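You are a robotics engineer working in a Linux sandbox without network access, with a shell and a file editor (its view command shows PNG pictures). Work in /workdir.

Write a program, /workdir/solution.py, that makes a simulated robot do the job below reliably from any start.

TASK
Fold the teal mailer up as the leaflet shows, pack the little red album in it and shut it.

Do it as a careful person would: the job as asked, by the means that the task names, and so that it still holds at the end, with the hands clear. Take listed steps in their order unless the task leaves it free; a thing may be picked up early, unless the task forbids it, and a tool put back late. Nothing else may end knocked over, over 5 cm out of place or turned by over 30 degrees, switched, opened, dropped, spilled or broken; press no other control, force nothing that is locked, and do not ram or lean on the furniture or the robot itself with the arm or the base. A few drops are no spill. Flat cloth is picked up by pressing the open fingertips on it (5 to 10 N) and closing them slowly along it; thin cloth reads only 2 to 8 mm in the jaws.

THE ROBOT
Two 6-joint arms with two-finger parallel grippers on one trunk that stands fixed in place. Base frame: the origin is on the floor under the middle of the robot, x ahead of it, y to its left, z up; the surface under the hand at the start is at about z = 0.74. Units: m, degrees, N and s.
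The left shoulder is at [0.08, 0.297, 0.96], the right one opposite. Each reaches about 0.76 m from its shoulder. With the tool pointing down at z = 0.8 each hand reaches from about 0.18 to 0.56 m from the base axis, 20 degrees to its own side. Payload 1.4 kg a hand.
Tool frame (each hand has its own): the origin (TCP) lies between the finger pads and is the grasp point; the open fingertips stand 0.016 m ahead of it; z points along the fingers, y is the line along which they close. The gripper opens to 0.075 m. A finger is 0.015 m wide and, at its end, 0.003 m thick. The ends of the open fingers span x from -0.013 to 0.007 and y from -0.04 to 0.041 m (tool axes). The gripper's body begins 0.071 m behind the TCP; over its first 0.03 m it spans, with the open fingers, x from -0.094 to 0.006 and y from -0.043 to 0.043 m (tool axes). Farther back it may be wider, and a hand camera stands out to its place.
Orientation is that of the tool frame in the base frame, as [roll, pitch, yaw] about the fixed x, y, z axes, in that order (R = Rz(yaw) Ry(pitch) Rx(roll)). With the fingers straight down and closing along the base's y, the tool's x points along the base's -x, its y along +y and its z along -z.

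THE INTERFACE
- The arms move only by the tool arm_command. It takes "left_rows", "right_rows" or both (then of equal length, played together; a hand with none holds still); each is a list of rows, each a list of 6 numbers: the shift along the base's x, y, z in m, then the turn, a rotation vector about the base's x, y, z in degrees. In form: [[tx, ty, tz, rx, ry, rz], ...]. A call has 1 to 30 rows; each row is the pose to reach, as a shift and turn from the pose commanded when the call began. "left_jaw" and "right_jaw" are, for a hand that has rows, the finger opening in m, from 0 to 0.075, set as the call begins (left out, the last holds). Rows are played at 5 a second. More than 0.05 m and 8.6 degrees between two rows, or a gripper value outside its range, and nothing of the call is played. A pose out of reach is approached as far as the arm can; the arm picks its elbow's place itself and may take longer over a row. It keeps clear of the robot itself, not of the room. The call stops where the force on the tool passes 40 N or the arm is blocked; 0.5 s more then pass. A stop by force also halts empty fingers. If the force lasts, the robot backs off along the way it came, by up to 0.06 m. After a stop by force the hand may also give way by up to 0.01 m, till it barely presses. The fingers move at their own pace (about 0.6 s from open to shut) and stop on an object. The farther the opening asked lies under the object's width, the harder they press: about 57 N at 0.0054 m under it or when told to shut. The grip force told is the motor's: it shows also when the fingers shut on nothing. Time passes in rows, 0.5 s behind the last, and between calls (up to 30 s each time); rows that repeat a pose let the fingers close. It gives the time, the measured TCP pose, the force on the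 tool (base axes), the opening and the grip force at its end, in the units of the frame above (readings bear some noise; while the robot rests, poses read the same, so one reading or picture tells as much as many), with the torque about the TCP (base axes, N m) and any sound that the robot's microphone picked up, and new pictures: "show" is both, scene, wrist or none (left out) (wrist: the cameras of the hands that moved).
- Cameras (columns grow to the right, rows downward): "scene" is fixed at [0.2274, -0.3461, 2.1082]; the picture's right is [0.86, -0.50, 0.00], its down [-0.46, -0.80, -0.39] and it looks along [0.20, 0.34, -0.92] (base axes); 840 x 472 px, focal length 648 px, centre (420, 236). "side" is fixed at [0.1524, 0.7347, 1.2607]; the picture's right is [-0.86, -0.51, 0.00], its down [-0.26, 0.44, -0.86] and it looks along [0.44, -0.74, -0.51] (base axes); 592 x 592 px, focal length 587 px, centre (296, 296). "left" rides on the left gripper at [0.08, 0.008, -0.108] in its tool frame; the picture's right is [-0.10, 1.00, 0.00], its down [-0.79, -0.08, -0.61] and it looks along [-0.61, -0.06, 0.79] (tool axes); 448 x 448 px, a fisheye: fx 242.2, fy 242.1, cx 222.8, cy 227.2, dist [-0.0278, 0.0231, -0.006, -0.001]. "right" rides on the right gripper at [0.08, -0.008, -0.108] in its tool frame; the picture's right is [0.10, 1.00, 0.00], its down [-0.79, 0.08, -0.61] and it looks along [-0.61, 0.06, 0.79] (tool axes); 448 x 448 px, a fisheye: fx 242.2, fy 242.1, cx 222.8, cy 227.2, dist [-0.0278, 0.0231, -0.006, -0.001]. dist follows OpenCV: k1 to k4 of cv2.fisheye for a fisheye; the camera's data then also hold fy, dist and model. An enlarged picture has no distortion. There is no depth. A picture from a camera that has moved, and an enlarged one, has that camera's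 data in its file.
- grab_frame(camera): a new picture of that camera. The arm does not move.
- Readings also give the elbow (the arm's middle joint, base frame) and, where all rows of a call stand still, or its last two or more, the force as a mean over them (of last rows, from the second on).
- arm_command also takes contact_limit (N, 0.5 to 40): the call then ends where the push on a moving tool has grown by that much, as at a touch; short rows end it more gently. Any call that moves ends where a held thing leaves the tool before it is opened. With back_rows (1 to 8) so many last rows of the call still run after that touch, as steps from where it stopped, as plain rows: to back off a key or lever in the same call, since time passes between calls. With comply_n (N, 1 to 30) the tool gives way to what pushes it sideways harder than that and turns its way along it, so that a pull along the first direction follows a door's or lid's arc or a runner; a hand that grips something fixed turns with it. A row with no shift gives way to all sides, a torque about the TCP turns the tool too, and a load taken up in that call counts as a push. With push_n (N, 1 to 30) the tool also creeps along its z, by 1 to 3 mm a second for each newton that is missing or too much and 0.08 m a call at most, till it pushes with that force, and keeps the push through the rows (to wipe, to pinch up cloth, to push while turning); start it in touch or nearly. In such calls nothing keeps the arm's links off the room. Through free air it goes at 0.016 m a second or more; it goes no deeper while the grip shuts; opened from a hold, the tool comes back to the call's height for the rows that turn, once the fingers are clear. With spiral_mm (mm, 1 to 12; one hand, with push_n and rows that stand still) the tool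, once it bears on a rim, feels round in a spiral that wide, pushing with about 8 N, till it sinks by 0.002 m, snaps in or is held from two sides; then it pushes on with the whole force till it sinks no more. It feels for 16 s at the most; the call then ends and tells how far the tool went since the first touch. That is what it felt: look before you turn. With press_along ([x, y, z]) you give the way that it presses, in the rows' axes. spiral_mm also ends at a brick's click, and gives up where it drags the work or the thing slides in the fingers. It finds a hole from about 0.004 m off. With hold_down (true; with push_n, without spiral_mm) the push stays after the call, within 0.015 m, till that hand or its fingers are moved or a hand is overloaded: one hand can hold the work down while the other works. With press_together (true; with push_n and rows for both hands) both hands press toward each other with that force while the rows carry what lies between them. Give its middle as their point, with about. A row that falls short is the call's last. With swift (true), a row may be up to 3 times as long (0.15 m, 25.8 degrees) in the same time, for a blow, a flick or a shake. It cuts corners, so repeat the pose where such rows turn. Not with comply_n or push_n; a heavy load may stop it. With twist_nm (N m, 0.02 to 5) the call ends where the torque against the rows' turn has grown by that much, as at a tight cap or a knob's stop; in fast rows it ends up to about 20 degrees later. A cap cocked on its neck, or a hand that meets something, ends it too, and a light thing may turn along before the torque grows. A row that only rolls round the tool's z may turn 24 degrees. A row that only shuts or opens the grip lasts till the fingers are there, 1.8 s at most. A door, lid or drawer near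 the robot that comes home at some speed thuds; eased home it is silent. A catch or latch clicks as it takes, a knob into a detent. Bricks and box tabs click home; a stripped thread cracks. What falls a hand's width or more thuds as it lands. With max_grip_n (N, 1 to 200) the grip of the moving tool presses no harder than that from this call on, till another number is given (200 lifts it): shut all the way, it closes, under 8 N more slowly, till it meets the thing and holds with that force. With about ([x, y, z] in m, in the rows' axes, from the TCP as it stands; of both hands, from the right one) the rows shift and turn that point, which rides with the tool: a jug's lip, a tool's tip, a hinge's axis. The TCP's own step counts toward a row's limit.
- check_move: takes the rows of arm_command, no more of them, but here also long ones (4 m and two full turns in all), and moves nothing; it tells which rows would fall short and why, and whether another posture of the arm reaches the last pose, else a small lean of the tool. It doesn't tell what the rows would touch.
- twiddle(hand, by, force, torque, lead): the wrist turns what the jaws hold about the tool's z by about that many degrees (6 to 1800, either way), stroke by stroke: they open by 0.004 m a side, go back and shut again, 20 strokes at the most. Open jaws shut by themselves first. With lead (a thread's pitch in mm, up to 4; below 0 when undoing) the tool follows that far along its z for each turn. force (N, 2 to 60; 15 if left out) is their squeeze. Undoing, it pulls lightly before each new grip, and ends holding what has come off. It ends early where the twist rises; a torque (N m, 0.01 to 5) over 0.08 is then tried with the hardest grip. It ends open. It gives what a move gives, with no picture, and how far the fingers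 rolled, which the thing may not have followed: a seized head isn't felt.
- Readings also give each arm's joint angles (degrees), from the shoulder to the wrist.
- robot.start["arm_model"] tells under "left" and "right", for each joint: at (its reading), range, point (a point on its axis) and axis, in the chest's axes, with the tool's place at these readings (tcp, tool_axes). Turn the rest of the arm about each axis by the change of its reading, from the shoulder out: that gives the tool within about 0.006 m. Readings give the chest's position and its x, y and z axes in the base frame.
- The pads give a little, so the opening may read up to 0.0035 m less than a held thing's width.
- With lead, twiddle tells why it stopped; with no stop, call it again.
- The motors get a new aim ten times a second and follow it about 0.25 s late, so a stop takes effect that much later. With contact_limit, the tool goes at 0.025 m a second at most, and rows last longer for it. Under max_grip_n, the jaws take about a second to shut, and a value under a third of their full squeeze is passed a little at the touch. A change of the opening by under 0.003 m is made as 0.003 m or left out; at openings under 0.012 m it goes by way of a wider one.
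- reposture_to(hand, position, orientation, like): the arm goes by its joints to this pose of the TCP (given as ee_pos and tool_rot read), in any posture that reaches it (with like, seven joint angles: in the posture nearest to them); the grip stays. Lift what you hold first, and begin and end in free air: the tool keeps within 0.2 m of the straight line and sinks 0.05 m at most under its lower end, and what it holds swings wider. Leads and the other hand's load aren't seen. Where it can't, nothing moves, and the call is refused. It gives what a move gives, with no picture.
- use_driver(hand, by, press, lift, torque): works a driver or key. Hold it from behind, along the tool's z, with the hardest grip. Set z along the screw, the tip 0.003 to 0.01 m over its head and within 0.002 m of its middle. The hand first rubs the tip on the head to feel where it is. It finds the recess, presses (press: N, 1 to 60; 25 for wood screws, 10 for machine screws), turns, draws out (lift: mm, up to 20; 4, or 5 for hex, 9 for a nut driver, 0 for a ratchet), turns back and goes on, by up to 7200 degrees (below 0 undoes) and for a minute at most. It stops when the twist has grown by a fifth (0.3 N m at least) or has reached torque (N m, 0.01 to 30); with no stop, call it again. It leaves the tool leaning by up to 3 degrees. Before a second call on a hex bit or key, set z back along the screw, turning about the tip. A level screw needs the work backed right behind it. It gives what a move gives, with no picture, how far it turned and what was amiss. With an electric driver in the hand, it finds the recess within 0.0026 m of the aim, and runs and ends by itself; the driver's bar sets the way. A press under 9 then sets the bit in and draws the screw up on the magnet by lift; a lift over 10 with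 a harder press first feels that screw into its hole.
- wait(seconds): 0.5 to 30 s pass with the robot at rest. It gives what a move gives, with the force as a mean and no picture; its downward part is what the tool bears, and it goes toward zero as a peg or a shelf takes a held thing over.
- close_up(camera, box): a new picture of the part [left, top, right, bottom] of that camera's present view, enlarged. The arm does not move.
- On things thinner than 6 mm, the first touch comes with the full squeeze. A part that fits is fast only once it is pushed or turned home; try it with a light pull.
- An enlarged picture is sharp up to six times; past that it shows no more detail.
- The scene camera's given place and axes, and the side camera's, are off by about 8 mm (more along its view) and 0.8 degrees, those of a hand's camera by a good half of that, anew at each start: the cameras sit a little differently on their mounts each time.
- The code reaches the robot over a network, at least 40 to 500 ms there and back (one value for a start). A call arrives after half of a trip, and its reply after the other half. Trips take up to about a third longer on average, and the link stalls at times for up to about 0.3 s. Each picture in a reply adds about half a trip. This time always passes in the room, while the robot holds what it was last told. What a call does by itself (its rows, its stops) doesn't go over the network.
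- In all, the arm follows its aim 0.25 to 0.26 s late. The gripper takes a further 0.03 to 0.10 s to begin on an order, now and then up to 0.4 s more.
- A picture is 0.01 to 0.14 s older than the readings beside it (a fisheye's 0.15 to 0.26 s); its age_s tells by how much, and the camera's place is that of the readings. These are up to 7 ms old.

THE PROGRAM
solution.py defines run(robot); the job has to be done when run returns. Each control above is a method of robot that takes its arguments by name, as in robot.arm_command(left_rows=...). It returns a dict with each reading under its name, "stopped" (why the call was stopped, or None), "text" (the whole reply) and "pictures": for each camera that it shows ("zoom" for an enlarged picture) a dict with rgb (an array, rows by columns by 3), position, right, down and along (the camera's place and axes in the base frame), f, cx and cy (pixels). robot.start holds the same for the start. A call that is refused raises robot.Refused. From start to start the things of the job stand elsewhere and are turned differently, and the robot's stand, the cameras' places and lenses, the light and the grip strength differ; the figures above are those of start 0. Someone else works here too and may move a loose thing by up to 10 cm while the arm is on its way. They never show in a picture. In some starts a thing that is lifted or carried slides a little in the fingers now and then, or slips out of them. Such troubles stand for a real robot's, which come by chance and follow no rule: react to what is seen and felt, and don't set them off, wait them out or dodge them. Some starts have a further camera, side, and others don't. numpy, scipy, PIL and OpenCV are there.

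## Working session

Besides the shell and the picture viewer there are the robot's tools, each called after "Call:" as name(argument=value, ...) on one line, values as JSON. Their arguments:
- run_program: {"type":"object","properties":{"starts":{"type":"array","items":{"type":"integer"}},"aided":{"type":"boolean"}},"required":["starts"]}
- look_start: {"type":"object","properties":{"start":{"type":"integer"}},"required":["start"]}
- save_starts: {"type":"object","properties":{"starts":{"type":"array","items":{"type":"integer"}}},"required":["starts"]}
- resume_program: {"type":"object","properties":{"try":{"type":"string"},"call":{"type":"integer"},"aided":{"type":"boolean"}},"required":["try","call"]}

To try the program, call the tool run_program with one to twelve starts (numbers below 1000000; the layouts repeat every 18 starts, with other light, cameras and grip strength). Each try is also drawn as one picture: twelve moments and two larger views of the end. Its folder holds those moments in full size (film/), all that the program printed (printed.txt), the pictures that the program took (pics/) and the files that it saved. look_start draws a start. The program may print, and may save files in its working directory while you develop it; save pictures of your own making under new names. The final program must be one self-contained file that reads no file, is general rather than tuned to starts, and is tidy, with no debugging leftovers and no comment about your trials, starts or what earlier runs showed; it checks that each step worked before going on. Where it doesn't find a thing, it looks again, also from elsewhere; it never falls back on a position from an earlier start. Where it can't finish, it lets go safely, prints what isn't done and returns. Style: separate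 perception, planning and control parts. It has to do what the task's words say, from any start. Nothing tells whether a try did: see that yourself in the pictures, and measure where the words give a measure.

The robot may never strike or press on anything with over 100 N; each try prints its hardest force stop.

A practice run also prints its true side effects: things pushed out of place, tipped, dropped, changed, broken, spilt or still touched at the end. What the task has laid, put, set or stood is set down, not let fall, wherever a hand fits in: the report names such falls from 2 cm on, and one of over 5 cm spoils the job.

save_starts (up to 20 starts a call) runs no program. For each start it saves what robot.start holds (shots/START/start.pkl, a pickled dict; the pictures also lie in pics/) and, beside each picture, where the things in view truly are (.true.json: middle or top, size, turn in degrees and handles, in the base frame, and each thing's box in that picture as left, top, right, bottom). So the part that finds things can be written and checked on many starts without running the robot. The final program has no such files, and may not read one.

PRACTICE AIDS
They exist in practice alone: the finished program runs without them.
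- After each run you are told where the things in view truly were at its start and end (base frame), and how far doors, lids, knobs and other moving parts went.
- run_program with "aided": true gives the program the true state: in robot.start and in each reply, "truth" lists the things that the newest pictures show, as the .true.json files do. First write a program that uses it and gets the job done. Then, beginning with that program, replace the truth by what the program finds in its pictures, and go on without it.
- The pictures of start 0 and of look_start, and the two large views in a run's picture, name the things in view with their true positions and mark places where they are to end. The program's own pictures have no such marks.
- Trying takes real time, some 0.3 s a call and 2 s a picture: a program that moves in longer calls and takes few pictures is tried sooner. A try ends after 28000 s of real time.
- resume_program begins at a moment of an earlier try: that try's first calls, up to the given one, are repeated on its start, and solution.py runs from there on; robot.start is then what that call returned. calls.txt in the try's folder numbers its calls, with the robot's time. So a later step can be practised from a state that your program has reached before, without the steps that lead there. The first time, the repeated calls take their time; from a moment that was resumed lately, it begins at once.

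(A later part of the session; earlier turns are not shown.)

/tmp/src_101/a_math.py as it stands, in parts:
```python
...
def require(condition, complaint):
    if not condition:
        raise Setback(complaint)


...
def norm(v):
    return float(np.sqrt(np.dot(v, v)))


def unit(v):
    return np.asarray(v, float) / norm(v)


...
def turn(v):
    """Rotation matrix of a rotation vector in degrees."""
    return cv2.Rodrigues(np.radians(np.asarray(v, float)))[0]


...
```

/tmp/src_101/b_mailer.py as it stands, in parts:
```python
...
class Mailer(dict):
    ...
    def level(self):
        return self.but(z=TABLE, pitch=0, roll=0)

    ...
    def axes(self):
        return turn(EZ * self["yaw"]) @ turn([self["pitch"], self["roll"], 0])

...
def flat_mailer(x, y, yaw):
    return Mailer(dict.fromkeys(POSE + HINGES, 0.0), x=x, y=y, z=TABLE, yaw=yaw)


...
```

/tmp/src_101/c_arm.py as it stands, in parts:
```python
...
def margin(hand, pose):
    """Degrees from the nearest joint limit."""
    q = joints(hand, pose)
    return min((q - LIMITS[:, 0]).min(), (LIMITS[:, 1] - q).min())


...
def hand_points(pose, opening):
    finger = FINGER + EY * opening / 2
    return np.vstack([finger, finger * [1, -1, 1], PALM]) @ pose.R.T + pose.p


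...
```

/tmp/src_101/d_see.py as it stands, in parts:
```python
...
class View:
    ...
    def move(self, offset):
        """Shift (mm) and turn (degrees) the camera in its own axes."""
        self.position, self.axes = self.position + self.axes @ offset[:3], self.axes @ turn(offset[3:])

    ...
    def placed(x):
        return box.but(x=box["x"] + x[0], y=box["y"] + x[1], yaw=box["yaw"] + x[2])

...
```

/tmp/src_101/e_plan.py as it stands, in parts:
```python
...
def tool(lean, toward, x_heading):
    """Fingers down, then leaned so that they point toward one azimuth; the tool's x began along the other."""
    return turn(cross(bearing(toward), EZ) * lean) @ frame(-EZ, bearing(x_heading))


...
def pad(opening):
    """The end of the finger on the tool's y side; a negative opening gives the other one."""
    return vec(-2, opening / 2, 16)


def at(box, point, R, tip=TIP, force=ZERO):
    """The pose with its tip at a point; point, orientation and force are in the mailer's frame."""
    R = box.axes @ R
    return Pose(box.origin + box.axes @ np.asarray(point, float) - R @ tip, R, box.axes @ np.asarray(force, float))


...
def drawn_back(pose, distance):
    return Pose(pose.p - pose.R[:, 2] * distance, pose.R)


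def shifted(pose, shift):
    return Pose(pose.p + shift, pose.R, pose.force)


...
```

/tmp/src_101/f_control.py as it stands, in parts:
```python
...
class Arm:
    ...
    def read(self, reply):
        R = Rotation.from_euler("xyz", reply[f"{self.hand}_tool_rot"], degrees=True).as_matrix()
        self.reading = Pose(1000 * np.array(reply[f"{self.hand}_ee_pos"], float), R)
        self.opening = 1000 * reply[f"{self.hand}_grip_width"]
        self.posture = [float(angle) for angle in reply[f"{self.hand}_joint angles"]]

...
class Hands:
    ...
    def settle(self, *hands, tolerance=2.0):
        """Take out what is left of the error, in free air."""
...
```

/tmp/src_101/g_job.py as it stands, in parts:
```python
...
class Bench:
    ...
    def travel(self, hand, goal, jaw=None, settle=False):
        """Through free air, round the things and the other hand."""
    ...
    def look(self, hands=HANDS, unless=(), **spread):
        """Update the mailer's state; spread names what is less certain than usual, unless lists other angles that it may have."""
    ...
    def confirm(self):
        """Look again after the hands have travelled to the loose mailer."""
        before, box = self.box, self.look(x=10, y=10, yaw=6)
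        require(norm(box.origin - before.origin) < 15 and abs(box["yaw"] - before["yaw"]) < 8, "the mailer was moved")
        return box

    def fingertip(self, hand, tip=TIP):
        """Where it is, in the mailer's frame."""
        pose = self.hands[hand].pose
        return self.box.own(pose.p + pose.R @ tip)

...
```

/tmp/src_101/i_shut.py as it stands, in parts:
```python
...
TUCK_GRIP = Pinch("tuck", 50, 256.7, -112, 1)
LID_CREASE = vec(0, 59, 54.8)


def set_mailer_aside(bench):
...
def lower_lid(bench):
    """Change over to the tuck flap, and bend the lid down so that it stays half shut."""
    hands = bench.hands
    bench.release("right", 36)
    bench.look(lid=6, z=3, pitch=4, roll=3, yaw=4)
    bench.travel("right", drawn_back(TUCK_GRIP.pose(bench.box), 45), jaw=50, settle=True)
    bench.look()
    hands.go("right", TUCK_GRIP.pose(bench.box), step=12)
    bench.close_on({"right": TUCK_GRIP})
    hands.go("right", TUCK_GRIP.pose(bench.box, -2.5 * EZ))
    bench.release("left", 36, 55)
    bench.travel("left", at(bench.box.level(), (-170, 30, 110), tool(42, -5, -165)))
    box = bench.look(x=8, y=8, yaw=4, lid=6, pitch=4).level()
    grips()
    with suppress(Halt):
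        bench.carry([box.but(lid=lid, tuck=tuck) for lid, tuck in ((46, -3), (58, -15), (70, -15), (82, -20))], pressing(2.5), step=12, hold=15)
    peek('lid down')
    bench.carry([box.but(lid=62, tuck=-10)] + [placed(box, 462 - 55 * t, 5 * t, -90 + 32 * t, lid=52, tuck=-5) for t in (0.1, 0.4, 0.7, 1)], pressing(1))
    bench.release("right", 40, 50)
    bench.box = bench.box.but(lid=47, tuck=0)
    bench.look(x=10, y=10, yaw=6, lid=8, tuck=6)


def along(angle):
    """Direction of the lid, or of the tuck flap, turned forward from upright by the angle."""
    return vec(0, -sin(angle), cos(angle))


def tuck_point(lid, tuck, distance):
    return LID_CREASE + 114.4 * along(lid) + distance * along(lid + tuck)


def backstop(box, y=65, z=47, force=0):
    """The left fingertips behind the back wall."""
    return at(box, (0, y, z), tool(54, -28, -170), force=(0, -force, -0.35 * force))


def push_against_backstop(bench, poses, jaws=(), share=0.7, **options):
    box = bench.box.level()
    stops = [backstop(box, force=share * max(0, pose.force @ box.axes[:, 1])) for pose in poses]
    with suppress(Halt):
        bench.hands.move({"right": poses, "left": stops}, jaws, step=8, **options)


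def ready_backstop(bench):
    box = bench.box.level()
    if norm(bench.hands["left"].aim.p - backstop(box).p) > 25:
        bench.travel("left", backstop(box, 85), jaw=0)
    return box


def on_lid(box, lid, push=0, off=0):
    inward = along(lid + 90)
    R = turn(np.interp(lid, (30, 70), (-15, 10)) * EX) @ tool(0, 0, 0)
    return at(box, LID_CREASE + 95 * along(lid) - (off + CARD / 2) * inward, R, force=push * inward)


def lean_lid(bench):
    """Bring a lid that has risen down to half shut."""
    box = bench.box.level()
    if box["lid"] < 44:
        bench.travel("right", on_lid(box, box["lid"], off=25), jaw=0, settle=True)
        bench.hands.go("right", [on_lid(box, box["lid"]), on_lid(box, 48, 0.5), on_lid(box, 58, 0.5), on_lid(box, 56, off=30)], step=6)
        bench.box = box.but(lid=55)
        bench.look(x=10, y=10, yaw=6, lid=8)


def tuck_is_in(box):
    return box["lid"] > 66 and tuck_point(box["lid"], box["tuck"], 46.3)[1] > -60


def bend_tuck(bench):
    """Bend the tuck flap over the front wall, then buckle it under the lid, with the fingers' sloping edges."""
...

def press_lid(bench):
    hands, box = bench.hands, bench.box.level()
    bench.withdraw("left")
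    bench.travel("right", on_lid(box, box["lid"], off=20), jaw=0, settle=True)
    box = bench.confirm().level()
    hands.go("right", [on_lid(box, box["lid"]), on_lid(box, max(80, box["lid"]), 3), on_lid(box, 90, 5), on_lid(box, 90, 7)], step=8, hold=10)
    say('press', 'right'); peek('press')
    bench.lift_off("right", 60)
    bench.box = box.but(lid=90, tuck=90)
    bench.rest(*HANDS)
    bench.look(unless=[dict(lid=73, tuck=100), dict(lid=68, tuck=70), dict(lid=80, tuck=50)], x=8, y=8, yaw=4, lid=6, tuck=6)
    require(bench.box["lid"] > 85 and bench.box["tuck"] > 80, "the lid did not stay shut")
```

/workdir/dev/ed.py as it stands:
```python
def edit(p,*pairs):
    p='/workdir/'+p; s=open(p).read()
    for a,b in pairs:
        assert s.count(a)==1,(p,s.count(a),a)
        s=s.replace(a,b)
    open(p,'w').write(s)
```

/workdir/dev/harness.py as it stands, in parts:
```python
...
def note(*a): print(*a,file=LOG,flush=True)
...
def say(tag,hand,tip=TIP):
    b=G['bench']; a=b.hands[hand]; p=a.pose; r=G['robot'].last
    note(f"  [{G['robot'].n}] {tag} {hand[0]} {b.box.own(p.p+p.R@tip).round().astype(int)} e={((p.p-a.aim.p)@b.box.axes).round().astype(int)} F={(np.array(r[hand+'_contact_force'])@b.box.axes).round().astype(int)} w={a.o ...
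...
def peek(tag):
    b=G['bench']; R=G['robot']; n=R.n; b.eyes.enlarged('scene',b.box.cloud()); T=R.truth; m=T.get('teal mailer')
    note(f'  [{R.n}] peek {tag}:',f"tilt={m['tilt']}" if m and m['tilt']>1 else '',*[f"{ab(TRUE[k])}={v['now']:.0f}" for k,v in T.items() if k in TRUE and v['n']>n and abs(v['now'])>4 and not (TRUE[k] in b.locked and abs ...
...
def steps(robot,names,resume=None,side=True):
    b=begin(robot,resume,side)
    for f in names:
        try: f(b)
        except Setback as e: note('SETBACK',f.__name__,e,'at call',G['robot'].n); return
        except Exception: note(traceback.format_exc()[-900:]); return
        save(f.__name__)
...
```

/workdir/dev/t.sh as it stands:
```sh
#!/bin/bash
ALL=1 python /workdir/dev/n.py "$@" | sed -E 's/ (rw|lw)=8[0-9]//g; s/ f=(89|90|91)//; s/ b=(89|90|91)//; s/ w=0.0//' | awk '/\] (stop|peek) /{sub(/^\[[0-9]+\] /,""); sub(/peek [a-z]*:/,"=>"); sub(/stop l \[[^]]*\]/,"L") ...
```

```bash
cd /workdir; python - <<'E'
s=open('src/i_shut.py').read()
a=s.index("def backstop("); b=s.index("def press_lid(")
new='''def backstop(box, y=65, z=47, force=0):
    """The left fingertips behind the back wall."""
    return at(box, (0, y, z), tool(61, -55, -125), force=(0, -force, -0.35 * force))


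def ready_backstop(bench):
    box = bench.box.level()
    if norm(bench.hands["left"].aim.p - backstop(box).p) > 25:
        bench.travel("left", backstop(box, 85), jaw=0, settle=True)
    return box


def push_against_backstop(bench, poses, jaws=(), share=0.8):
    """A halt lets both hands go slack, so the move is then taken up again."""
    box = bench.box.level()
    for way in (poses, poses[-1:], poses[-1:]):
        stops = [backstop(box, force=share * max(0, pose.force @ box.axes[:, 1])) for pose in way]
        with suppress(Halt):
            bench.hands.move({"right": way, "left": stops}, jaws, step=8)
            return


def guide(bench, stages, gain=0.7):
    """Take the right hand through poses and openings, allowing at each for its error and the mailer's give at the one before."""
    box, correction = bench.box.level(), ZERO
    for pose, opening in stages:
        push_against_backstop(bench, [shifted(pose, correction)], {"right": opening})
        error = (bench.hands["right"].pose.p - pose.p) @ box.axes - (bench.fingertip("left")[1] - 64) * EY
        correction = np.clip(correction - gain * box.axes @ error, -20, 20)
        note('   want', error.round()); say('astride', 'right', pad(opening)); say('stop', 'left'); peek('astride')


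def on_lid(box, lid, push=0, off=0):
    inward = along(lid + 90)
    return at(box, LID_CREASE + 95 * along(lid) - (off + CARD / 2) * inward, turn(10 * EX) @ tool(0, 0, 0), force=push * inward)


def tuck_is_in(box):
    return box["lid"] > 66 and tuck_point(box["lid"], box["tuck"], 46.3)[1] > -60


def bend_tuck(bench):
    """Bend the tuck flap down over the front wall with the fingers' sloping edges."""
    hands, edge = bench.hands, vec(-20, 0, 0)

    def wedge(lid, tuck, slope, along_lid=0, across=0, off=0):
        point = tuck_point(lid, tuck, 46.3)
        force = along_lid * unit(LID_CREASE - point) + across * along(lid + tuck + 90)
        return at(bench.box.level(), point + off * along(90 - slope), tool(37 - slope, 90, -90), edge, force)

    lid, tuck = bench.box["lid"], bench.box["tuck"]
    if tuck > 20:
        return
    ready_backstop(bench)
    bench.travel("right", wedge(lid, tuck, 40, off=22), jaw=20, settle=True)
    lid = bench.confirm()["lid"]
    hands.go("left", backstop(bench.box.level()), step=10)
    hands["right"].contact = edge
    for leg in (((lid, tuck, 42), (lid + 5, 0, 45, 2, 1), (max(lid + 5, 70), 0, 50, 2.5, 2), (88, 0, 52, 3.5, 3)), ((87, 20, 46, 4, 4.5),), ((86, 45, 35, 3, 5),),
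                ((84, 62, 22, 2, 5.5),), ((82, 75, 12, 2, 6),)):
        push_against_backstop(bench, [wedge(*stage) for stage in leg])
        say('wedge', 'right', edge); say('stop', 'left'); peek('wedge')
    push_against_backstop(bench, [wedge(84, 62, 20), wedge(84, 40, 25, off=15), wedge(74, 28, 30, off=25)])
    hands["right"].contact = TIP
    bench.box = bench.box.but(lid=72, tuck=30)
    bench.look(unless=[dict(lid=73, tuck=0), dict(lid=60, tuck=45)], x=8, y=8, yaw=6, lid=10, tuck=12)
    require(bench.box["tuck"] > 20, "the tuck flap's crease did not give")


def overfold_tuck(bench):
    """Push the tuck flap's edge round with a finger pad, then squeeze the fold between the jaws."""
    hands, box = bench.hands, bench.box.level()

    def on_edge(lid, tuck, lean, opening, push=0, off=0, depth=9):
        point = tuck_point(lid, tuck, 46.3)
        return at(box, point - off * EY, turn(lean * EX) @ tool(0, 0, 0), pad(opening) - depth * EZ, push * unit(LID_CREASE - point))

    if box["tuck"] > 68:
        return
    ready_backstop(bench)
    bench.travel("right", shifted(on_edge(box["lid"], box["tuck"], 17, 75, off=12), 25 * EZ), jaw=75, settle=True)
    box = bench.confirm().level()
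    hands.go("left", backstop(box), step=10)
    lid, tuck = box["lid"], box["tuck"]
    hands.go("right", on_edge(lid, tuck, 17, 75, off=10), step=10)
    hands.settle("right")
    for stage in ((lid, tuck, 17, 75, 1.5), (min(lid, 64), max(tuck, 48), 17, 75, 4.5), (58, max(tuck, 72), 18, 75, 4), (57, 100, 24, 75, 4.3)):
        push_against_backstop(bench, [on_edge(*stage)])
        note('   want', np.round(stage[:2])); say('astride', 'right', pad(75)); say('stop', 'left'); peek('astride')
    stages = ((57, 118, 26, 60, 3.5), (57, 130, 30, 46, 0.5), (57, 146, 38, 31, 0), (57, 146, 38, 31, 0),
              (57, 128, 30, 48, 0, 0, 15), (57, 100, 24, 66, 0, 0, 15), (57, 78, 20, 75, 0, 4, 15))
    guide(bench, [(on_edge(*stage), stage[3]) for stage in stages], 0.5)
    hands.go("right", [on_edge(55, 76, 20, 75, off=14, depth=depth) for depth in (12, -20)], step=10)
    bench.box = box.but(lid=53, tuck=77)
    bench.look(unless=[dict(lid=60, tuck=48), dict(lid=33, tuck=77), dict(lid=lid, tuck=tuck)], x=8, y=8, yaw=6, lid=8, tuck=12)
    require(bench.box["tuck"] > 62, "the tuck flap did not stay folded")


def enter_tuck(bench):
    """With one fingertip on the tuck flap and one on the lid, guide the flap in behind the front wall."""
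    hands, box, lean = bench.hands, bench.box.level(), 26

    def on_flap(lid, tuck, opening, push=0, down=0, off=0, reach=33):
        inward = along(lid + tuck + 90)
        point = tuck_point(lid, tuck, reach) - (off + CARD / 2) * inward
        return at(box, point, turn(lean * EX) @ tool(0, 0, 0), pad(opening), push * inward + down * along(lid + 90))

    def on_both(lid, tuck, opening, *forces):
        return on_flap(lid, tuck, opening, *forces, reach=opening * sin(lean + 90 - lid) / sin(tuck) - 2)

    if tuck_is_in(box):
        return
    ready_backstop(bench)
    bench.travel("right", shifted(on_flap(box["lid"], box["tuck"], 56, off=16), 20 * EZ), jaw=56, settle=True)
    box = bench.confirm().level()
    lid, tuck = box["lid"], box["tuck"]
    hands.move({"left": backstop(box), "right": on_flap(lid, tuck, 56, off=14)}, step=10)
    hands.settle("right")
    push_against_backstop(bench, [on_flap(lid, tuck, 46)], {"right": 46})
    push_against_backstop(bench, [on_flap(55, 95, 46, 2.3), on_flap(55, 112, 46, 3.2)])
    say('flap', 'right', pad(46)); say('stop', 'left'); peek('astride')
    guide(bench, [(on_both(lid, tuck, 38, 2.2, 1.8), 38) for lid, tuck in ((58, 115), (63, 115), (68, 114), (72, 112), (75, 110), (75, 110))])
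    back = bench.fingertip("right", pad(-38))
    push_against_backstop(bench, [at(box, back, turn(12 * EX) @ tool(0, 0, 0), pad(-58))], {"right": 58})
    say('open', 'right', pad(58)); peek('open')
    hands.go("right", shifted(hands["right"].aim, 30 * EZ), step=12)
    bench.box = box.but(lid=73, tuck=100)
    bench.look(unless=[dict(lid=68, tuck=70), dict(lid=55, tuck=77)], x=8, y=8, yaw=6, lid=6, tuck=10)
    require(tuck_is_in(bench.box), "the tuck flap did not go in behind the front wall")


'''
s=s[:a]+new+s[b:]
s=s.replace("placed(box, 462 - 55 * t, 5 * t, -90 + 32 * t, lid=52, tuck=-5) for t in (0.1, 0.4, 0.7, 1)]","placed(box, 462 - 42 * t, 25 * t, -90 + 42 * t, lid=52, tuck=-5) for t in (0.1, 0.4, 0.7, 1)]")
open('src/i_shut.py','w').write(s)
E
cat > solution.py <<'E'
import sys; sys.path.insert(0,'/workdir/dev')
from harness import *
def run(robot): steps(robot,[lower_lid,bend_tuck,overfold_tuck,enter_tuck,press_lid],resume=('101_start1',472))
E
python - <<'E'
import sys; sys.path.insert(0,'/workdir/src')
from i_shut import *
for yaw in (-52,-48,-44):
    b=flat_mailer(420,25,yaw); print(margin('left',backstop(b)),margin('left',backstop(b,85)),hand_points(backstop(b),0)[:,2].min(),margin('right',drawn_back(TUCK_GRIP.pose(b.but(back=90,lid=52,tuck=-5)),50)))
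E
```

```text
16.210304740783954 -9.377581902338141 766.0748084068199 18.88736145777824
27.22166955832271 20.965634159705843 766.0748084068199 13.054320655793532
27.00335431166461 27.088859370127423 766.0748084068199 6.935703564745467
```

Call:
resume_program(try="101_start1", call=472, aided=true)

```text
start 1: the program ran to its end; ended at 948 s after 141 calls; force stops 0; side effects: none; picture: runs/104_start1/film.png
truly, at the start (base frame, m): teal mailer middle [0.286, 0.099, 0.741], turned -66.0 degrees; little red album middle [0.543, -0.035, 0.751], turned -164.0 degrees; teal mailer inside top [0.29, 0.101, 0.743], turned -66.0 degrees; teal mailer left back ear middle [0.317, 0.239, 0.741], turned to 0.0 degrees (shut 90.0, open 0.0); teal mailer left lid wing middle [0.402, 0.26, 0.741], turned to 0.0 degrees (shut 90.0, open 0.0); teal mailer back wall middle [0.365, 0.133, 0.741], turned to -0.0 degrees (shut 90.0, open 0.0); teal mailer left outer wall middle [0.238, 0.209, 0.741], turned to -0.0 degrees (shut 90.0, open 0.0); teal mailer left wall top middle [0.226, 0.236, 0.741], turned to 0.0 degrees (shut 90.0, open 0.0); teal mailer lid middle [0.441, 0.167, 0.741], turned to -0.0 degrees (shut 90.0, open 0.0); teal mailer left inner wall middle [0.214, 0.263, 0.741], turned to 0.0 degrees (shut 90.0, open 0.0); teal mailer left front ear middle [0.163, 0.171, 0.741], turned to -0.0 degrees (shut 90.0, open 0.0); teal mailer tuck flap middle [0.515, 0.199, 0.741], turned to -0.0 degrees (shut 90.0, open 0.0); teal mailer front wall middle [0.208, 0.065, 0.741], turned to 0.0 degrees (shut 90.0, open 0.0); teal mailer right back ear middle [0.41, 0.027, 0.741], turned to 0.0 degrees (shut 90.0, open 0.0); teal mailer right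 lid wing middle [0.484, 0.075, 0.741], turned to 0.0 degrees (shut 90.0, open 0.0); teal mailer right outer wall middle [0.335, -0.011, 0.741], turned to -0.0 degrees (shut 90.0, open 0.0)
truly, at the end (base frame, m): teal mailer middle [0.433, 0.026, 0.741], turned -49.0 degrees; little red album middle [0.453, 0.012, 0.754], turned -140.0 degrees; teal mailer inside top [0.436, 0.029, 0.743], turned -49.0 degrees; teal mailer left wall top middle [0.374, 0.095, 0.795], turned to 85.1 degrees (shut 90.0, open 0.0); teal mailer left back ear middle [0.399, 0.116, 0.766], turned to 89.5 degrees (shut 90.0, open 0.0); teal mailer left outer wall middle [0.372, 0.098, 0.768], turned to 89.5 degrees (shut 90.0, open 0.0); teal mailer left inner wall middle [0.377, 0.092, 0.769], turned to 94.1 degrees (shut 90.0, open 0.0); teal mailer left lid wing middle [0.379, 0.089, 0.773], turned to 88.8 degrees (shut 90.0, open 0.0); teal mailer left front ear middle [0.349, 0.073, 0.767], turned to 89.5 degrees (shut 90.0, open 0.0); mailer leaflet middle [0.634, 0.506, 0.873], turned -46.0 degrees; teal mailer back wall middle [0.477, 0.065, 0.768], turned to 91.0 degrees (shut 90.0, open 0.0); teal mailer lid middle [0.433, 0.027, 0.792], turned to 91.3 degrees (shut 90.0, open 0.0); teal mailer right front ear middle [0.466, -0.064, 0.767], turned to 89.5 degrees (shut 90.0, open 0.0); teal mailer front wall middle [0.388, -0.012, 0.768], turned to 89.5 degrees (shut 90.0, open 0.0); teal mailer tuck flap middle [0.39, -0.01, 0.767], turned to 88.2 degrees (shut 90.0, open 0.0); teal mailer right wall top middle [0.492, -0.042, 0.795], turned to 89.1 degrees (shut 90.0, open 0.0)
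truly, parts that move: teal mailer left back ear turns from 90 (shut) to 0 (open) degrees: 0 at the start, -11.4 to 153.9 on the way, 89.5 at the end; teal mailer left lid wing turns from 90 (shut) to 0 (open) degrees: 0 at the start, -3.2 to 95.6 on the way, 88.8 at the end; teal mailer back wall turns from 90 (shut) to 0 (open) degrees: -0 at the start, -0 to 92.3 on the way, 91 at the end; teal mailer left outer wall turns from 90 (shut) to 0 (open) degrees: -0 at the start, -0 to 90.5 on the way, 89.5 at the end; teal mailer left wall top turns from 90 (shut) to 0 (open) degrees: 0 at the start, 0 to 98.3 on the way, 85.1 at the end; teal mailer lid turns from 90 (shut) to 0 (open) degrees: -0 at the start, -0.1 to 91.3 on the way, 91.3 at the end; teal mailer left inner wall turns from 90 (shut) to 0 (open) degrees: 0 at the start, -1.4 to 111.4 on the way, 94.1 at the end; teal mailer left front ear turns from 90 (shut) to 0 (open) degrees: -0 at the start, -11.3 to 142.1 on the way, 89.5 at the end
```

```bash
cd /workdir; cat > dev/u.sh <<'E'
#!/bin/bash
W=200 bash /workdir/dev/t.sh "$@" | sed -E 's/ (lt|li|rt|ri)=[0-9]+(\([+-][0-9]+\))?//g; s/astride //; s/ w=[0-9.]+ \|/ |/' | awk '/^want/{printf "\n%s ",$0; j=1; next} j{printf "%s",$0; j=0; next} NF{printf "\n%s",$0} END{print ""}' | cut -c1-170
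E
bash dev/u.sh
```

```text
## start1
[478] [466 1] -90 n552 b10 | lw=92 l=36
[485] [467 1] -90 n500 b11 | lw=91 l=36
[495] [464 1] -90 n657 b10 | dxy=[0 2](+5) l=35
grips r:47,255,-112 | peek lid down: l=82 t=-18
[504] [425 26] -49 n738 b4 | l=54 t=-6(-4)
=== lower_lid 504
[513] [426 25] -49 n487 b3 | l=54 t=-6
[515] wedge r [-1 -97 56] e=[-1 4 -5] F=[-1 -2 3] | L e=[1 -1 0] F=[0 1 -1] | => l=88 t=8
[517] wedge r [0 -100 43] e=[-1 0 -5] F=[0 -1 3] | L e=[1 -4 0] F=[2 6 -1] | => tilt=11 l=88 t=15
[519] wedge r [0 -89 29] e=[0 1 -3] F=[1 -3 2] | L e=[2 -4 -1] F=[2 7 0] | => tilt=11 l=87 t=40 f=92 b=92
[521] wedge r [0 -84 25] e=[0 -4 -2] F=[1 -3 3] | L e=[1 -4 1] F=[-1 4 0] | => tilt=14 l=86 t=49 f=92 b=92
[523] wedge r [0 -81 25] e=[0 -9 -2] F=[1 -6 2] | L e=[1 -4 2] F=[-1 5 1] | => tilt=15 l=86 t=55 f=92 b=92
[529] [425 25] -49 n563 b2 | l=77 t=27(-6)
=== bend_tuck 529
[537] [426 25] -49 n532 b1 | l=74 t=27(-7)
want [73. 29.] [541] r [0 -96 72] e=[0 -4 -1] F=[0 -5 0] | L e=[2 -1 -1] F=[2 4 -1] | => l=74 t=30
want [64 48] [543] r [0 -86 81] e=[0 -3 0] F=[0 -7 1] | L e=[2 1 -2] F=[1 6 -1] | => l=68 t=41
want [58 72] [545] r [1 -82 74] e=[1 -12 -6] F=[-1 -9 2] | L e=[1 3 -2] F=[2 6 -2] | => l=68 t=48
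want [57 100] [547] r [1 -60 63] e=[1 -8 -6] F=[-1 -4 1] | L e=[2 4 -2] F=[0 5 -1] | => l=63 t=87
want [1. -5. 3.] [549] r [1 -35 67] e=[1 1 3] F=[-1 -3 2] | L e=[1 3 -1] F=[-1 3 -1] | => l=57 t=116
want [1. -5. 2.] [551] r [1 -25 66] e=[2 -1 4] F=[-1 0 0] | L e=[1 4 -1] F=[3 4 -1] | => l=56 t=129
want [1. -4. 1.] [553] r [2 -10 69] e=[2 -3 3] F=[0 0 1] | L e=[0 4 -1] F=[2 3 -2] | => l=58 t=149
want [1. -3. 0.] [555] r [2 -9 68] e=[3 -3 3] F=[1 -4 3] | L e=[1 4 -1] F=[2 4 -2] | => l=58 t=150
want [-0. 2. -0.] [557] r [0 -16 58] e=[2 0 3] F=[0 -3 1] | L e=[1 5 -1] F=[2 3 -1] | => l=56 t=133
want [-1. 3. -3.] [559] r [-1 -38 59] e=[1 2 0] F=[-1 1 0] | L e=[1 5 -1] F=[2 3 -1] | => l=54 t=104
want [-0. -0. -0.] [561] r [0 -60 71] e=[1 1 1] F=[0 -1 -1] | L e=[2 5 -1] F=[1 3 -1] | => l=54 t=83
[567] [429 27] -48 n546 b1 | l=54 t=83
=== overfold_tuck 567
[573] [429 28] -48 n506 b1 | l=54 t=83
[576] flap r [-1 -38 93] e=[-1 3 4] F=[-1 -5 1] | L e=[3 1 6] F=[-1 1 2] | => l=54 t=109
want [-1. -2. 0.] [578] r [-1 -41 83] e=[-1 1 0] F=[1 -1 3] | L e=[3 2 6] F=[1 1 0] | => l=58 t=110
want [-1. -1. 2.] [580] r [-1 -41 78] e=[-2 1 3] F=[-2 -2 4] | L e=[3 2 6] F=[1 1 1] | => l=61 t=112
want [-1. 2. 2.] [582] r [-1 -41 71] e=[-2 3 3] F=[-1 -2 4] | L e=[3 2 6] F=[0 1 0] | => l=65 t=116
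want [-1. 3. 2.] [584] r [-1 -41 66] e=[-2 5 5] F=[-2 -2 4] | L e=[4 2 6] F=[1 2 1] | => l=69 t=116
want [-1. 4. 2.] [586] r [-1 -42 62] e=[-3 8 7] F=[-1 -1 5] | L e=[4 2 6] F=[1 2 1] | => l=71 t=116
want [-0. 3. -0.] [588] r [0 -43 60] e=[-3 10 6] F=[-1 2 0] | L e=[4 1 6] F=[2 2 2] | => l=72 t=116
[590] open r [-2 -63 69] e=[-2 2 3] F=[0 -2 0] | => l=71 t=102
[596] [433 31] -49 n509 b1 | l=71 t=102
=== enter_tuck 596
[604] [432 31] -49 n547 b5 | l=71 t=102
[605] press r [-1 -39 51] e=[0 -3 -5] F=[0 0 9] | => l=91 t=88
[613] [432 31] -49 n482 b6 | l=91(-4) t=88
=== press_lid 613
```

```bash
cd /workdir; python - <<'E'
import sys; sys.path.insert(0,'/workdir/src'); sys.path.insert(0,'/workdir/dev')
from e_plan import *
R=tool(61,-55,-125); print(R[:,1], R@(pad(24)-pad(-24)))
from ed import edit
edit('src/i_shut.py',
('''def backstop(box, y=65, z=47, force=0):
    """The left fingertips behind the back wall."""
    return at(box, (0, y, z), tool(61, -55, -125), force=(0, -force, -0.35 * force))
''','''def backstop(box, y=63, force=0):
    """One left fingertip behind the back wall, the other over its upper edge."""
    return at(box, (0, y, 42), tool(61, -55, -125), BACKSTOP_TIP, (0, -force, -0.2 * force))
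'''),
('bench.travel("left", backstop(box, 85), jaw=0, settle=True)','bench.travel("left", shifted(backstop(box, 80), 10 * EZ), jaw=24, settle=True)'),
('(bench.fingertip("left")[1] - 64)','(bench.fingertip("left", BACKSTOP_TIP)[1] - 63)'),
('LID_CREASE = vec(0, 59, 54.8)\n','LID_CREASE = vec(0, 59, 54.8)\nBACKSTOP_TIP = pad(24)\n'),
('((lid, tuck, 17, 75, 1.5), (min(lid, 64), max(tuck, 48), 17, 75, 4.5), (58, max(tuck, 72), 18, 75, 4), (57, 100, 24, 75, 4.3))',
 '((lid, tuck, 17, 75, 2), (55, tuck + 8, 15, 75, 4.5), (57, max(tuck + 8, 55), 15, 75, 5.5), (58, 76, 18, 75, 4.5), (57, 100, 24, 75, 4.3))'),
('((58, 115), (63, 115), (68, 114), (72, 112), (75, 110), (75, 110))','((58, 115), (63, 115), (68, 114), (73, 112), (77, 110), (78, 109))'),
('bench.box["lid"] > 85 and','bench.box["lid"] > 82 and'))
E
sed -i "s/'101_start1',472/'101_start7',494/" solution.py
```

```text
[-0.54147188  0.17700806 -0.82187368] [-12.99532504   4.24819341 -19.72496844]
```

```bash
cd /workdir; python - <<'E'
import sys; sys.path.insert(0,'/workdir/src')
from i_shut import *
np.set_printoptions(precision=1,suppress=True,linewidth=200)
for args in ((61,-55,-125),(61,-55,-150),(58,-55,-150),(56,-58,-150),(58,-55,-165)):
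    R=tool(*args); out=[]
    for yaw in (-52,-48,-44):
        b=flat_mailer(425,25,yaw); out+=[margin('left',at(b,(0,y,z),R,pad(26))) for y,z in ((63,42),(80,52))]
    print(args,R@(pad(-26)-pad(26)),np.array(out),hand_points(at(b,(0,63,42),R,pad(26)),26)[:,2].min()-740)
E
```

```text
(61, -55, -125) [14.1 -4.6 21.4] [ 13.2 -10.5  27.1  19.6  27.   27. ] 28.98654079521873
(61, -55, -150) [  5.3 -11.6  22.7] [17.1 -0.1 27.1 22.  27.  27. ] 39.28817430087065
(58, -55, -150) [  6.  -12.5  22. ] [19.5  7.1 30.  23.6 30.1 30. ] 39.370561625261644
(56, -58, -150) [  6.9 -12.8  21.5] [ 10.3 -11.2  24.   15.1  32.   27.6] 39.726137678628334
(58, -55, -165) [  0.1 -15.7  20.7] [22.1 12.6 30.  25.9 30.1 30. ] 37.97739193516429
```

```bash
cd /workdir; sed -i 's/tool(61, -55, -125), BACKSTOP_TIP/tool(58, -55, -158), BACKSTOP_TIP/; s/BACKSTOP_TIP = pad(24)/BACKSTOP_TIP = pad(27)/; s/shifted(backstop(box, 80), 10 \* EZ), jaw=24/shifted(backstop(box, 78), 8 * EZ), jaw=27/' src/i_shut.py; sed -i 's/(0, y, 42), tool(58/(0, y, 44), tool(58/' src/i_shut.py; sed -i "s/say('stop', 'left')/say('stop', 'left', BACKSTOP_TIP)/" src/i_shut.py
```

```text
(no output)
```

Call:
resume_program(try="101_start7", call=494, aided=true)

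```text
start 7: the program ran to its end; ended at 897 s after 93 calls; force stops 0; side effects: swap box flap is still touched; picture: runs/105_start7/film.png
truly, at the start (base frame, m): teal mailer middle [0.348, 0.14, 0.741], turned -110.0 degrees; little red album middle [0.427, -0.145, 0.751], turned -20.0 degrees; teal mailer inside top [0.352, 0.139, 0.743], turned -110.0 degrees; teal mailer left front ear middle [0.309, 0.278, 0.741], turned to -0.0 degrees (shut 90.0, open 0.0); teal mailer left outer wall middle [0.39, 0.253, 0.741], turned to -0.0 degrees (shut 90.0, open 0.0); teal mailer front wall middle [0.268, 0.17, 0.741], turned to 0.0 degrees (shut 90.0, open 0.0); teal mailer left wall top middle [0.4, 0.281, 0.741], turned to 0.0 degrees (shut 90.0, open 0.0); teal mailer left inner wall middle [0.41, 0.309, 0.741], turned to 0.0 degrees (shut 90.0, open 0.0); teal mailer left back ear middle [0.467, 0.22, 0.741], turned to 0.0 degrees (shut 90.0, open 0.0); teal mailer back wall middle [0.429, 0.111, 0.741], turned to -0.0 degrees (shut 90.0, open 0.0); teal mailer right front ear middle [0.23, 0.06, 0.741], turned to -0.0 degrees (shut 90.0, open 0.0); teal mailer right outer wall middle [0.307, 0.028, 0.741], turned to -0.0 degrees (shut 90.0, open 0.0); teal mailer left lid wing middle [0.544, 0.177, 0.741], turned to 0.0 degrees (shut 90.0, open 0.0); teal mailer right wall top middle [0.297, 0.0, 0.741], turned to 0.0 degrees (shut 90.0, open 0.0); teal mailer right back ear middle [0.388, 0.003, 0.741], turned to 0.0 degrees (shut 90.0, open 0.0); teal mailer lid middle [0.508, 0.082, 0.741], turned to -0.0 degrees (shut 90.0, open 0.0)
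truly, at the end (base frame, m): teal mailer middle [0.404, 0.009, 0.741], turned -48.0 degrees; little red album middle [0.424, -0.008, 0.754], turned 43.0 degrees; teal mailer inside top [0.407, 0.011, 0.743], turned -48.0 degrees; teal mailer tuck flap middle [0.362, -0.029, 0.866], turned to 27.9 degrees (shut 90.0, open 0.0); teal mailer back wall middle [0.448, 0.048, 0.768], turned to 90.3 degrees (shut 90.0, open 0.0); teal mailer lid middle [0.414, 0.017, 0.829], turned to 53.4 degrees (shut 90.0, open 0.0); teal mailer left back ear middle [0.369, 0.098, 0.767], turned to 89.5 degrees (shut 90.0, open 0.0); teal mailer right lid wing middle [0.459, -0.053, 0.814], turned to 87.5 degrees (shut 90.0, open 0.0); teal mailer left lid wing middle [0.349, 0.07, 0.814], turned to 87.5 degrees (shut 90.0, open 0.0); teal mailer front wall middle [0.361, -0.03, 0.768], turned to 90.6 degrees (shut 90.0, open 0.0); teal mailer right back ear middle [0.489, -0.037, 0.767], turned to 89.5 degrees (shut 90.0, open 0.0); teal mailer left wall top middle [0.344, 0.076, 0.795], turned to 83.3 degrees (shut 90.0, open 0.0); teal mailer left inner wall middle [0.347, 0.073, 0.769], turned to 95.9 degrees (shut 90.0, open 0.0); teal mailer left outer wall middle [0.342, 0.078, 0.768], turned to 89.5 degrees (shut 90.0, open 0.0); teal mailer right wall top middle [0.465, -0.059, 0.794], turned to 90.9 degrees (shut 90.0, open 0.0); teal mailer right inner wall middle [0.462, -0.056, 0.768], turned to 88.3 degrees (shut 90.0, open 0.0)
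truly, parts that move: teal mailer left front ear turns from 90 (shut) to 0 (open) degrees: -0 at the start, -11.1 to 140.5 on the way, 89.5 at the end; teal mailer left outer wall turns from 90 (shut) to 0 (open) degrees: -0 at the start, -0 to 90.5 on the way, 89.5 at the end; teal mailer front wall turns from 90 (shut) to 0 (open) degrees: 0 at the start, 0 to 140 on the way, 90.6 at the end; teal mailer left wall top turns from 90 (shut) to 0 (open) degrees: 0 at the start, 0 to 92.7 on the way, 83.3 at the end; teal mailer left inner wall turns from 90 (shut) to 0 (open) degrees: 0 at the start, -1.4 to 112.2 on the way, 95.9 at the end; teal mailer left back ear turns from 90 (shut) to 0 (open) degrees: 0 at the start, -10.5 to 151.3 on the way, 89.5 at the end; teal mailer back wall turns from 90 (shut) to 0 (open) degrees: -0 at the start, -0 to 92.3 on the way, 90.3 at the end; teal mailer right front ear turns from 90 (shut) to 0 (open) degrees: -0 at the start, -11.1 to 136.9 on the way, 89.5 at the end
```

```bash
cd /workdir; bash dev/u.sh
```

```text
## start7
[500] [466 1] -91 n556 b11 | lw=91 l=37
[506] [466 1] -90 n684 b13 | lw=90 l=37
[516] [467 2] -89 n670 b11 |(+4) l=36
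grips r:48,257,-112 | peek lid down: l=80 t=-16
[525] [426 24] -49 n862 b4 | l=52
=== lower_lid 525
[534] [425 23] -49 n594 b4 | l=52 t=-3
[536] wedge r [-1 -99 55] e=[-1 3 -4] F=[0 -3 3] | L e=[-2 -2 -5] F=[1 5 -1] w=27.3 | => l=88 t=7
[538] wedge r [-1 -100 46] e=[-1 0 0] F=[1 -1 3] | L e=[-2 -4 -4] F=[0 3 0] w=27.3 | => tilt=3 l=87 t=15
[540] wedge r [-1 -90 29] e=[-1 0 -2] F=[1 -3 0] | L e=[-2 -5 -4] F=[0 5 0] w=27.3 | => tilt=3 l=87 t=43 f=92 b=92
[542] wedge r [-1 -84 26] e=[-2 -4 -1] F=[0 -4 2] | L e=[-2 -5 -4] F=[2 8 -1] w=27.3 | => tilt=3 l=86 t=54 f=92 b=92
[544] wedge r [-2 -82 26] e=[-2 -10 -1] F=[0 -8 4] | L e=[-1 -5 -4] F=[-1 7 -1] w=27.3 | => tilt=3 l=86 t=57 f=92 b=92
[550] [424 21] -49 n597 b2 | l=77 t=29(-4)
=== bend_tuck 550
[556] [425 21] -49 n563 b1 | l=74 t=29(-5)
want [75. 28.] [559] r [0 -96 65] e=[0 -2 -1] F=[-1 -5 1] | L e=[-1 -1 -5] F=[1 3 -1] w=27.3 | => l=74 t=32
want [55. 36.] [561] r [0 -82 108] e=[0 -3 -3] F=[0 -7 1] | L e=[0 -1 -1] F=[0 3 -1] w=27.0 | => l=56 t=38
want [57 55] [563] r [-1 -78 91] e=[-1 -1 0] F=[0 -5 2] | L e=[0 -2 -1] F=[2 6 0] w=27.3 | => l=56 t=48
want [58 76] [565] r [0 -71 76] e=[0 -2 1] F=[0 -4 2] | L e=[0 -1 -1] F=[1 6 -1] w=27.3 | => l=56 t=50
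want [57 100] [567] r [1 -51 68] e=[1 0 1] F=[-1 2 -1] | L e=[-1 -1 1] F=[0 1 1] w=27.0 | => l=49 t=27
want [-1. 8. 7.] [569] r [-1 -32 69] e=[-1 5 7] F=[1 -5 4] | L e=[-1 -3 2] F=[1 5 0] w=27.0 | => l=44 t=43
want [-1. 9. 10.] [571] r [-1 -18 73] e=[-1 11 14] F=[-1 2 1] | L e=[0 -1 4] F=[0 1 0] w=27.0 | => l=38 t=56
want [-0. 6. 11.] [573] r [-1 -8 79] e=[-1 13 20] F=[0 0 3] | L e=[1 -2 4] F=[-1 -1 0] w=27.0 | => l=37 t=64
want [-1. 9. 11.] [575] r [-1 -4 78] e=[-2 19 25] F=[0 -4 7] | L e=[1 -1 4] F=[-1 2 0] w=27.0 | => l=39 t=64
want [-2. 5. 5.] [577] r [-2 -14 62] e=[-3 24 25] F=[0 -4 4] | L e=[1 3 4] F=[0 1 0] w=27.0 | => l=46 t=58
want [-0. -5. -8.] [579] r [0 -51 52] e=[-2 15 12] F=[0 1 0] | L e=[2 1 4] F=[-1 0 0] w=27.0 | => l=56 t=29
want [1. -10. -11.] [581] r [2 -77 58] e=[-1 7 5] F=[0 1 -2] | L e=[2 1 4] F=[0 -1 -1] w=27.0 | => l=56 t=29
[587] [413 10] -48 n605 b1 |(+3) l=53 t=28(-5)
SETBACK overfold_tuck the tuck flap did not stay folded at call 587
```

```bash
cd /workdir; S=7 bash dev/u.sh 101 lower_lid | tail -14 | cut -c1-140
```

```text
[646] wedge r [1 -48 89] e=[1 23 0] F=[0 -3 1] | L e=[-6 -3 -8] F=[1 8 -1] | => tilt=17 f=92 l=77 t=87
[652] [416 0] -49 n533 b2 | l=64 t=44
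=== bend_tuck 652
[658] [417 -1] -49 n568 b1 | l=64 t=44
want [63. 45.] [661] r [2 -85 83] e=[2 0 1] F=[-1 -3 0] | L e=[-2 0 -3] F=[1 3 -1] | => tilt=2 l=63 t=48
want [57 72] [663] r [2 -71 79] e=[1 0 0] F=[0 -3 1] | L e=[-2 0 -4] F=[1 4 0] | => tilt=4 l=62 t=70
want [56 100] [665] r [2 -50 69] e=[1 2 2] F=[0 -3 2] | L e=[-2 0 -4] F=[1 5 0] | => tilt=6 l=61 t=99
want [58 118] [667] r [1 -18 72] e=[1 18 13] F=[0 -2 2] | L e=[-3 -4 -5] F=[1 2 -1] | => tilt=11 l=50 t=53
want [59 130] [669] r [2 -15 69] e=[2 11 10] F=[0 2 1] | L e=[-3 -4 -4] F=[1 1 0] | => tilt=11 l=50 t=59
want [59 146] [671] r [2 -3 78] e=[2 10 14] F=[1 2 1] | L e=[-4 -3 -4] F=[1 1 -1] | => l=36 t=66
want [59 125] [673] r [2 -26 65] e=[1 5 6] F=[-1 -3 1] | L e=[-3 -2 -4] F=[2 2 -2] | => l=38 t=60
[679] [414 -2] -49 n555 b2 | l=38(+4) t=45
SETBACK overfold_tuck the tuck flap did not stay folded
GAVE UP the tuck flap did not stay folded at call 679
```

```bash
cd /workdir; python - <<'E'
import sys; sys.path.insert(0,'/workdir/dev')
from ed import edit
s=open('src/i_shut.py').read()
a=s.index("    lid, tuck = bench.box[\"lid\"], bench.box[\"tuck\"]\n    if tuck > 20"); b=s.index("    hands[\"right\"].contact = TIP\n    bench.box = bench.box.but(lid=72")
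s=s[:a]+'''    lid, tuck = bench.box["lid"], bench.box["tuck"]
    if tuck > 66 or tuck > 20 and lid > 62:
        return
    ready_backstop(bench)
    bench.travel("right", wedge(lid, tuck, 40, off=22), jaw=20, settle=True)
    lid = bench.confirm()["lid"]
    hands.go("left", backstop(bench.box.level()), step=10)
    hands["right"].contact = edge
    lowering = [(lid, tuck, 42), (lid + 5, tuck, 45, 2, 1), (max(lid + 5, 70), tuck, 48, 2.5, 2), (87, tuck, 48, 3.5, 3)]
    bending = [stage for stage in ((87, 20, 46, 4, 4.5), (86, 45, 35, 3, 5), (84, 62, 22, 2, 5.5), (83, 70, 15, 2, 6)) if stage[1] > tuck]
    push_against_backstop(bench, [wedge(*stage) for stage in lowering])
    push_against_backstop(bench, [wedge(*stage) for stage in bending])
    say('wedge', 'right', edge); say('stop', 'left', BACKSTOP_TIP); peek('wedge')
    push_against_backstop(bench, [wedge(84, 62, 20), wedge(84, 40, 25, off=15), wedge(74, 28, 30, off=25)])
'''+s[b:]
a=s.index("    for stage in ((lid, tuck, 17, 75, 2)"); b=s.index("    guide(bench, [(on_edge(*stage), stage[3])")
s=s[:a]+'''    push_against_backstop(bench, [on_edge(lid, tuck, 17, 75, 2), on_edge(lid, tuck + 5, 15, 75, 4), on_edge(65, tuck + 10, 11, 75, 5)])
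    say('astride', 'right', pad(75)); say('stop', 'left', BACKSTOP_TIP); peek('astride')
    for push in (6, 7.5, 9, 10.5, 12):
        push_against_backstop(bench, [on_edge(63, 55, 11, 75, push)])
        note('   want', push); say('astride', 'right', pad(75)); say('stop', 'left', BACKSTOP_TIP); peek('astride')
        if bench.fingertip("right", pad(75))[1] - bench.fingertip("left", BACKSTOP_TIP)[1] > -138:
            break
    push_against_backstop(bench, [on_edge(59, 85, 14, 75, 5), on_edge(58, 100, 17, 72, 4.3)], {"right": 72})
    say('astride', 'right', pad(72)); say('stop', 'left', BACKSTOP_TIP); peek('astride')
    stages = ((57, 118, 21, 60, 3.5), (57, 130, 28, 46, 0.5), (57, 146, 38, 31, 0), (57, 146, 38, 31, 0),
              (57, 128, 30, 48, 0, 0, 15), (57, 100, 24, 66, 0, 0, 15), (57, 78, 20, 75, 0, 4, 15))
'''+s[b:]
s=s.replace("(0, y, 44), tool(58","(0, y, 46), tool(58")
open('src/i_shut.py','w').write(s)
E
cat > solution.py <<'E'
import sys; sys.path.insert(0,'/workdir/dev')
from harness import *
def run(robot): steps(robot,[bend_tuck,overfold_tuck,enter_tuck,press_lid],resume=('105_start7',587))
E
```

```text
(no output)
```

```bash
cd /workdir; ls runs/105_start7/state_*; sed -i "s/'105_start7',587/'105_start7',525/" solution.py; head -3 runs/105_start7/calls.txt; tail -2 runs/105_start7/calls.txt
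```

```text
runs/105_start7/state_525.pkl
runs/105_start7/state_550.pkl
1 3.5 s arm_command
2 7.1 s arm_command
3 7.3 s close_up
586 896.9 s grab_frame
587 897.1 s grab_frame
```

Call:
resume_program(try="105_start7", call=525, aided=true)

```text
start 7: the program ran to its end; ended at 968 s after 111 calls; force stops 0; side effects: none; picture: runs/106_start7/film.png
truly, at the start (base frame, m): teal mailer middle [0.348, 0.14, 0.741], turned -110.0 degrees; little red album middle [0.427, -0.145, 0.751], turned -20.0 degrees; teal mailer inside top [0.352, 0.139, 0.743], turned -110.0 degrees; teal mailer left front ear middle [0.309, 0.278, 0.741], turned to -0.0 degrees (shut 90.0, open 0.0); teal mailer left outer wall middle [0.39, 0.253, 0.741], turned to -0.0 degrees (shut 90.0, open 0.0); teal mailer front wall middle [0.268, 0.17, 0.741], turned to 0.0 degrees (shut 90.0, open 0.0); teal mailer left wall top middle [0.4, 0.281, 0.741], turned to 0.0 degrees (shut 90.0, open 0.0); teal mailer left inner wall middle [0.41, 0.309, 0.741], turned to 0.0 degrees (shut 90.0, open 0.0); teal mailer left back ear middle [0.467, 0.22, 0.741], turned to 0.0 degrees (shut 90.0, open 0.0); teal mailer back wall middle [0.429, 0.111, 0.741], turned to -0.0 degrees (shut 90.0, open 0.0); teal mailer right front ear middle [0.23, 0.06, 0.741], turned to -0.0 degrees (shut 90.0, open 0.0); teal mailer right outer wall middle [0.307, 0.028, 0.741], turned to -0.0 degrees (shut 90.0, open 0.0); teal mailer left lid wing middle [0.544, 0.177, 0.741], turned to 0.0 degrees (shut 90.0, open 0.0); teal mailer right wall top middle [0.297, 0.0, 0.741], turned to 0.0 degrees (shut 90.0, open 0.0); teal mailer right back ear middle [0.388, 0.003, 0.741], turned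 to 0.0 degrees (shut 90.0, open 0.0); teal mailer lid middle [0.508, 0.082, 0.741], turned to -0.0 degrees (shut 90.0, open 0.0)
truly, at the end (base frame, m): teal mailer middle [0.383, -0.005, 0.741], turned -48.0 degrees; little red album middle [0.41, -0.018, 0.754], turned 43.0 degrees; teal mailer inside top [0.386, -0.003, 0.743], turned -48.0 degrees; teal mailer left wall top middle [0.323, 0.062, 0.795], turned to 83.3 degrees (shut 90.0, open 0.0); teal mailer left outer wall middle [0.32, 0.065, 0.768], turned to 89.5 degrees (shut 90.0, open 0.0); teal mailer right front ear middle [0.418, -0.095, 0.767], turned to 89.5 degrees (shut 90.0, open 0.0); teal mailer left inner wall middle [0.325, 0.059, 0.769], turned to 95.8 degrees (shut 90.0, open 0.0); teal mailer left lid wing middle [0.328, 0.056, 0.773], turned to 88.8 degrees (shut 90.0, open 0.0); teal mailer front wall middle [0.339, -0.045, 0.768], turned to 89.7 degrees (shut 90.0, open 0.0); teal mailer tuck flap middle [0.341, -0.043, 0.767], turned to 88.0 degrees (shut 90.0, open 0.0); teal mailer right wall top middle [0.443, -0.073, 0.794], turned to 90.9 degrees (shut 90.0, open 0.0); teal mailer right outer wall middle [0.445, -0.075, 0.768], turned to 89.5 degrees (shut 90.0, open 0.0); teal mailer right lid wing middle [0.438, -0.067, 0.773], turned to 88.8 degrees (shut 90.0, open 0.0); teal mailer right inner wall middle [0.44, -0.07, 0.768], turned to 88.4 degrees (shut 90.0, open 0.0); teal mailer back wall middle [0.426, 0.034, 0.768], turned to 90.8 degrees (shut 90.0, open 0.0); teal mailer lid middle [0.383, -0.005, 0.792], turned to 91.5 degrees (shut 90.0, open 0.0)
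truly, parts that move: teal mailer left front ear turns from 90 (shut) to 0 (open) degrees: -0 at the start, -0 to 89.5 on the way, 89.5 at the end; teal mailer left outer wall turns from 90 (shut) to 0 (open) degrees: -0 at the start, -0 to 89.5 on the way, 89.5 at the end; teal mailer front wall turns from 90 (shut) to 0 (open) degrees: 0 at the start, 0 to 91.6 on the way, 89.7 at the end; teal mailer left wall top turns from 90 (shut) to 0 (open) degrees: 0 at the start, 0 to 83.4 on the way, 83.3 at the end; teal mailer left inner wall turns from 90 (shut) to 0 (open) degrees: 0 at the start, 0 to 95.8 on the way, 95.8 at the end; teal mailer left back ear turns from 90 (shut) to 0 (open) degrees: 0 at the start, 0 to 89.5 on the way, 89.5 at the end; teal mailer back wall turns from 90 (shut) to 0 (open) degrees: -0 at the start, -0 to 91.5 on the way, 90.8 at the end; teal mailer right front ear turns from 90 (shut) to 0 (open) degrees: -0 at the start, -0 to 89.5 on the way, 89.5 at the end
```

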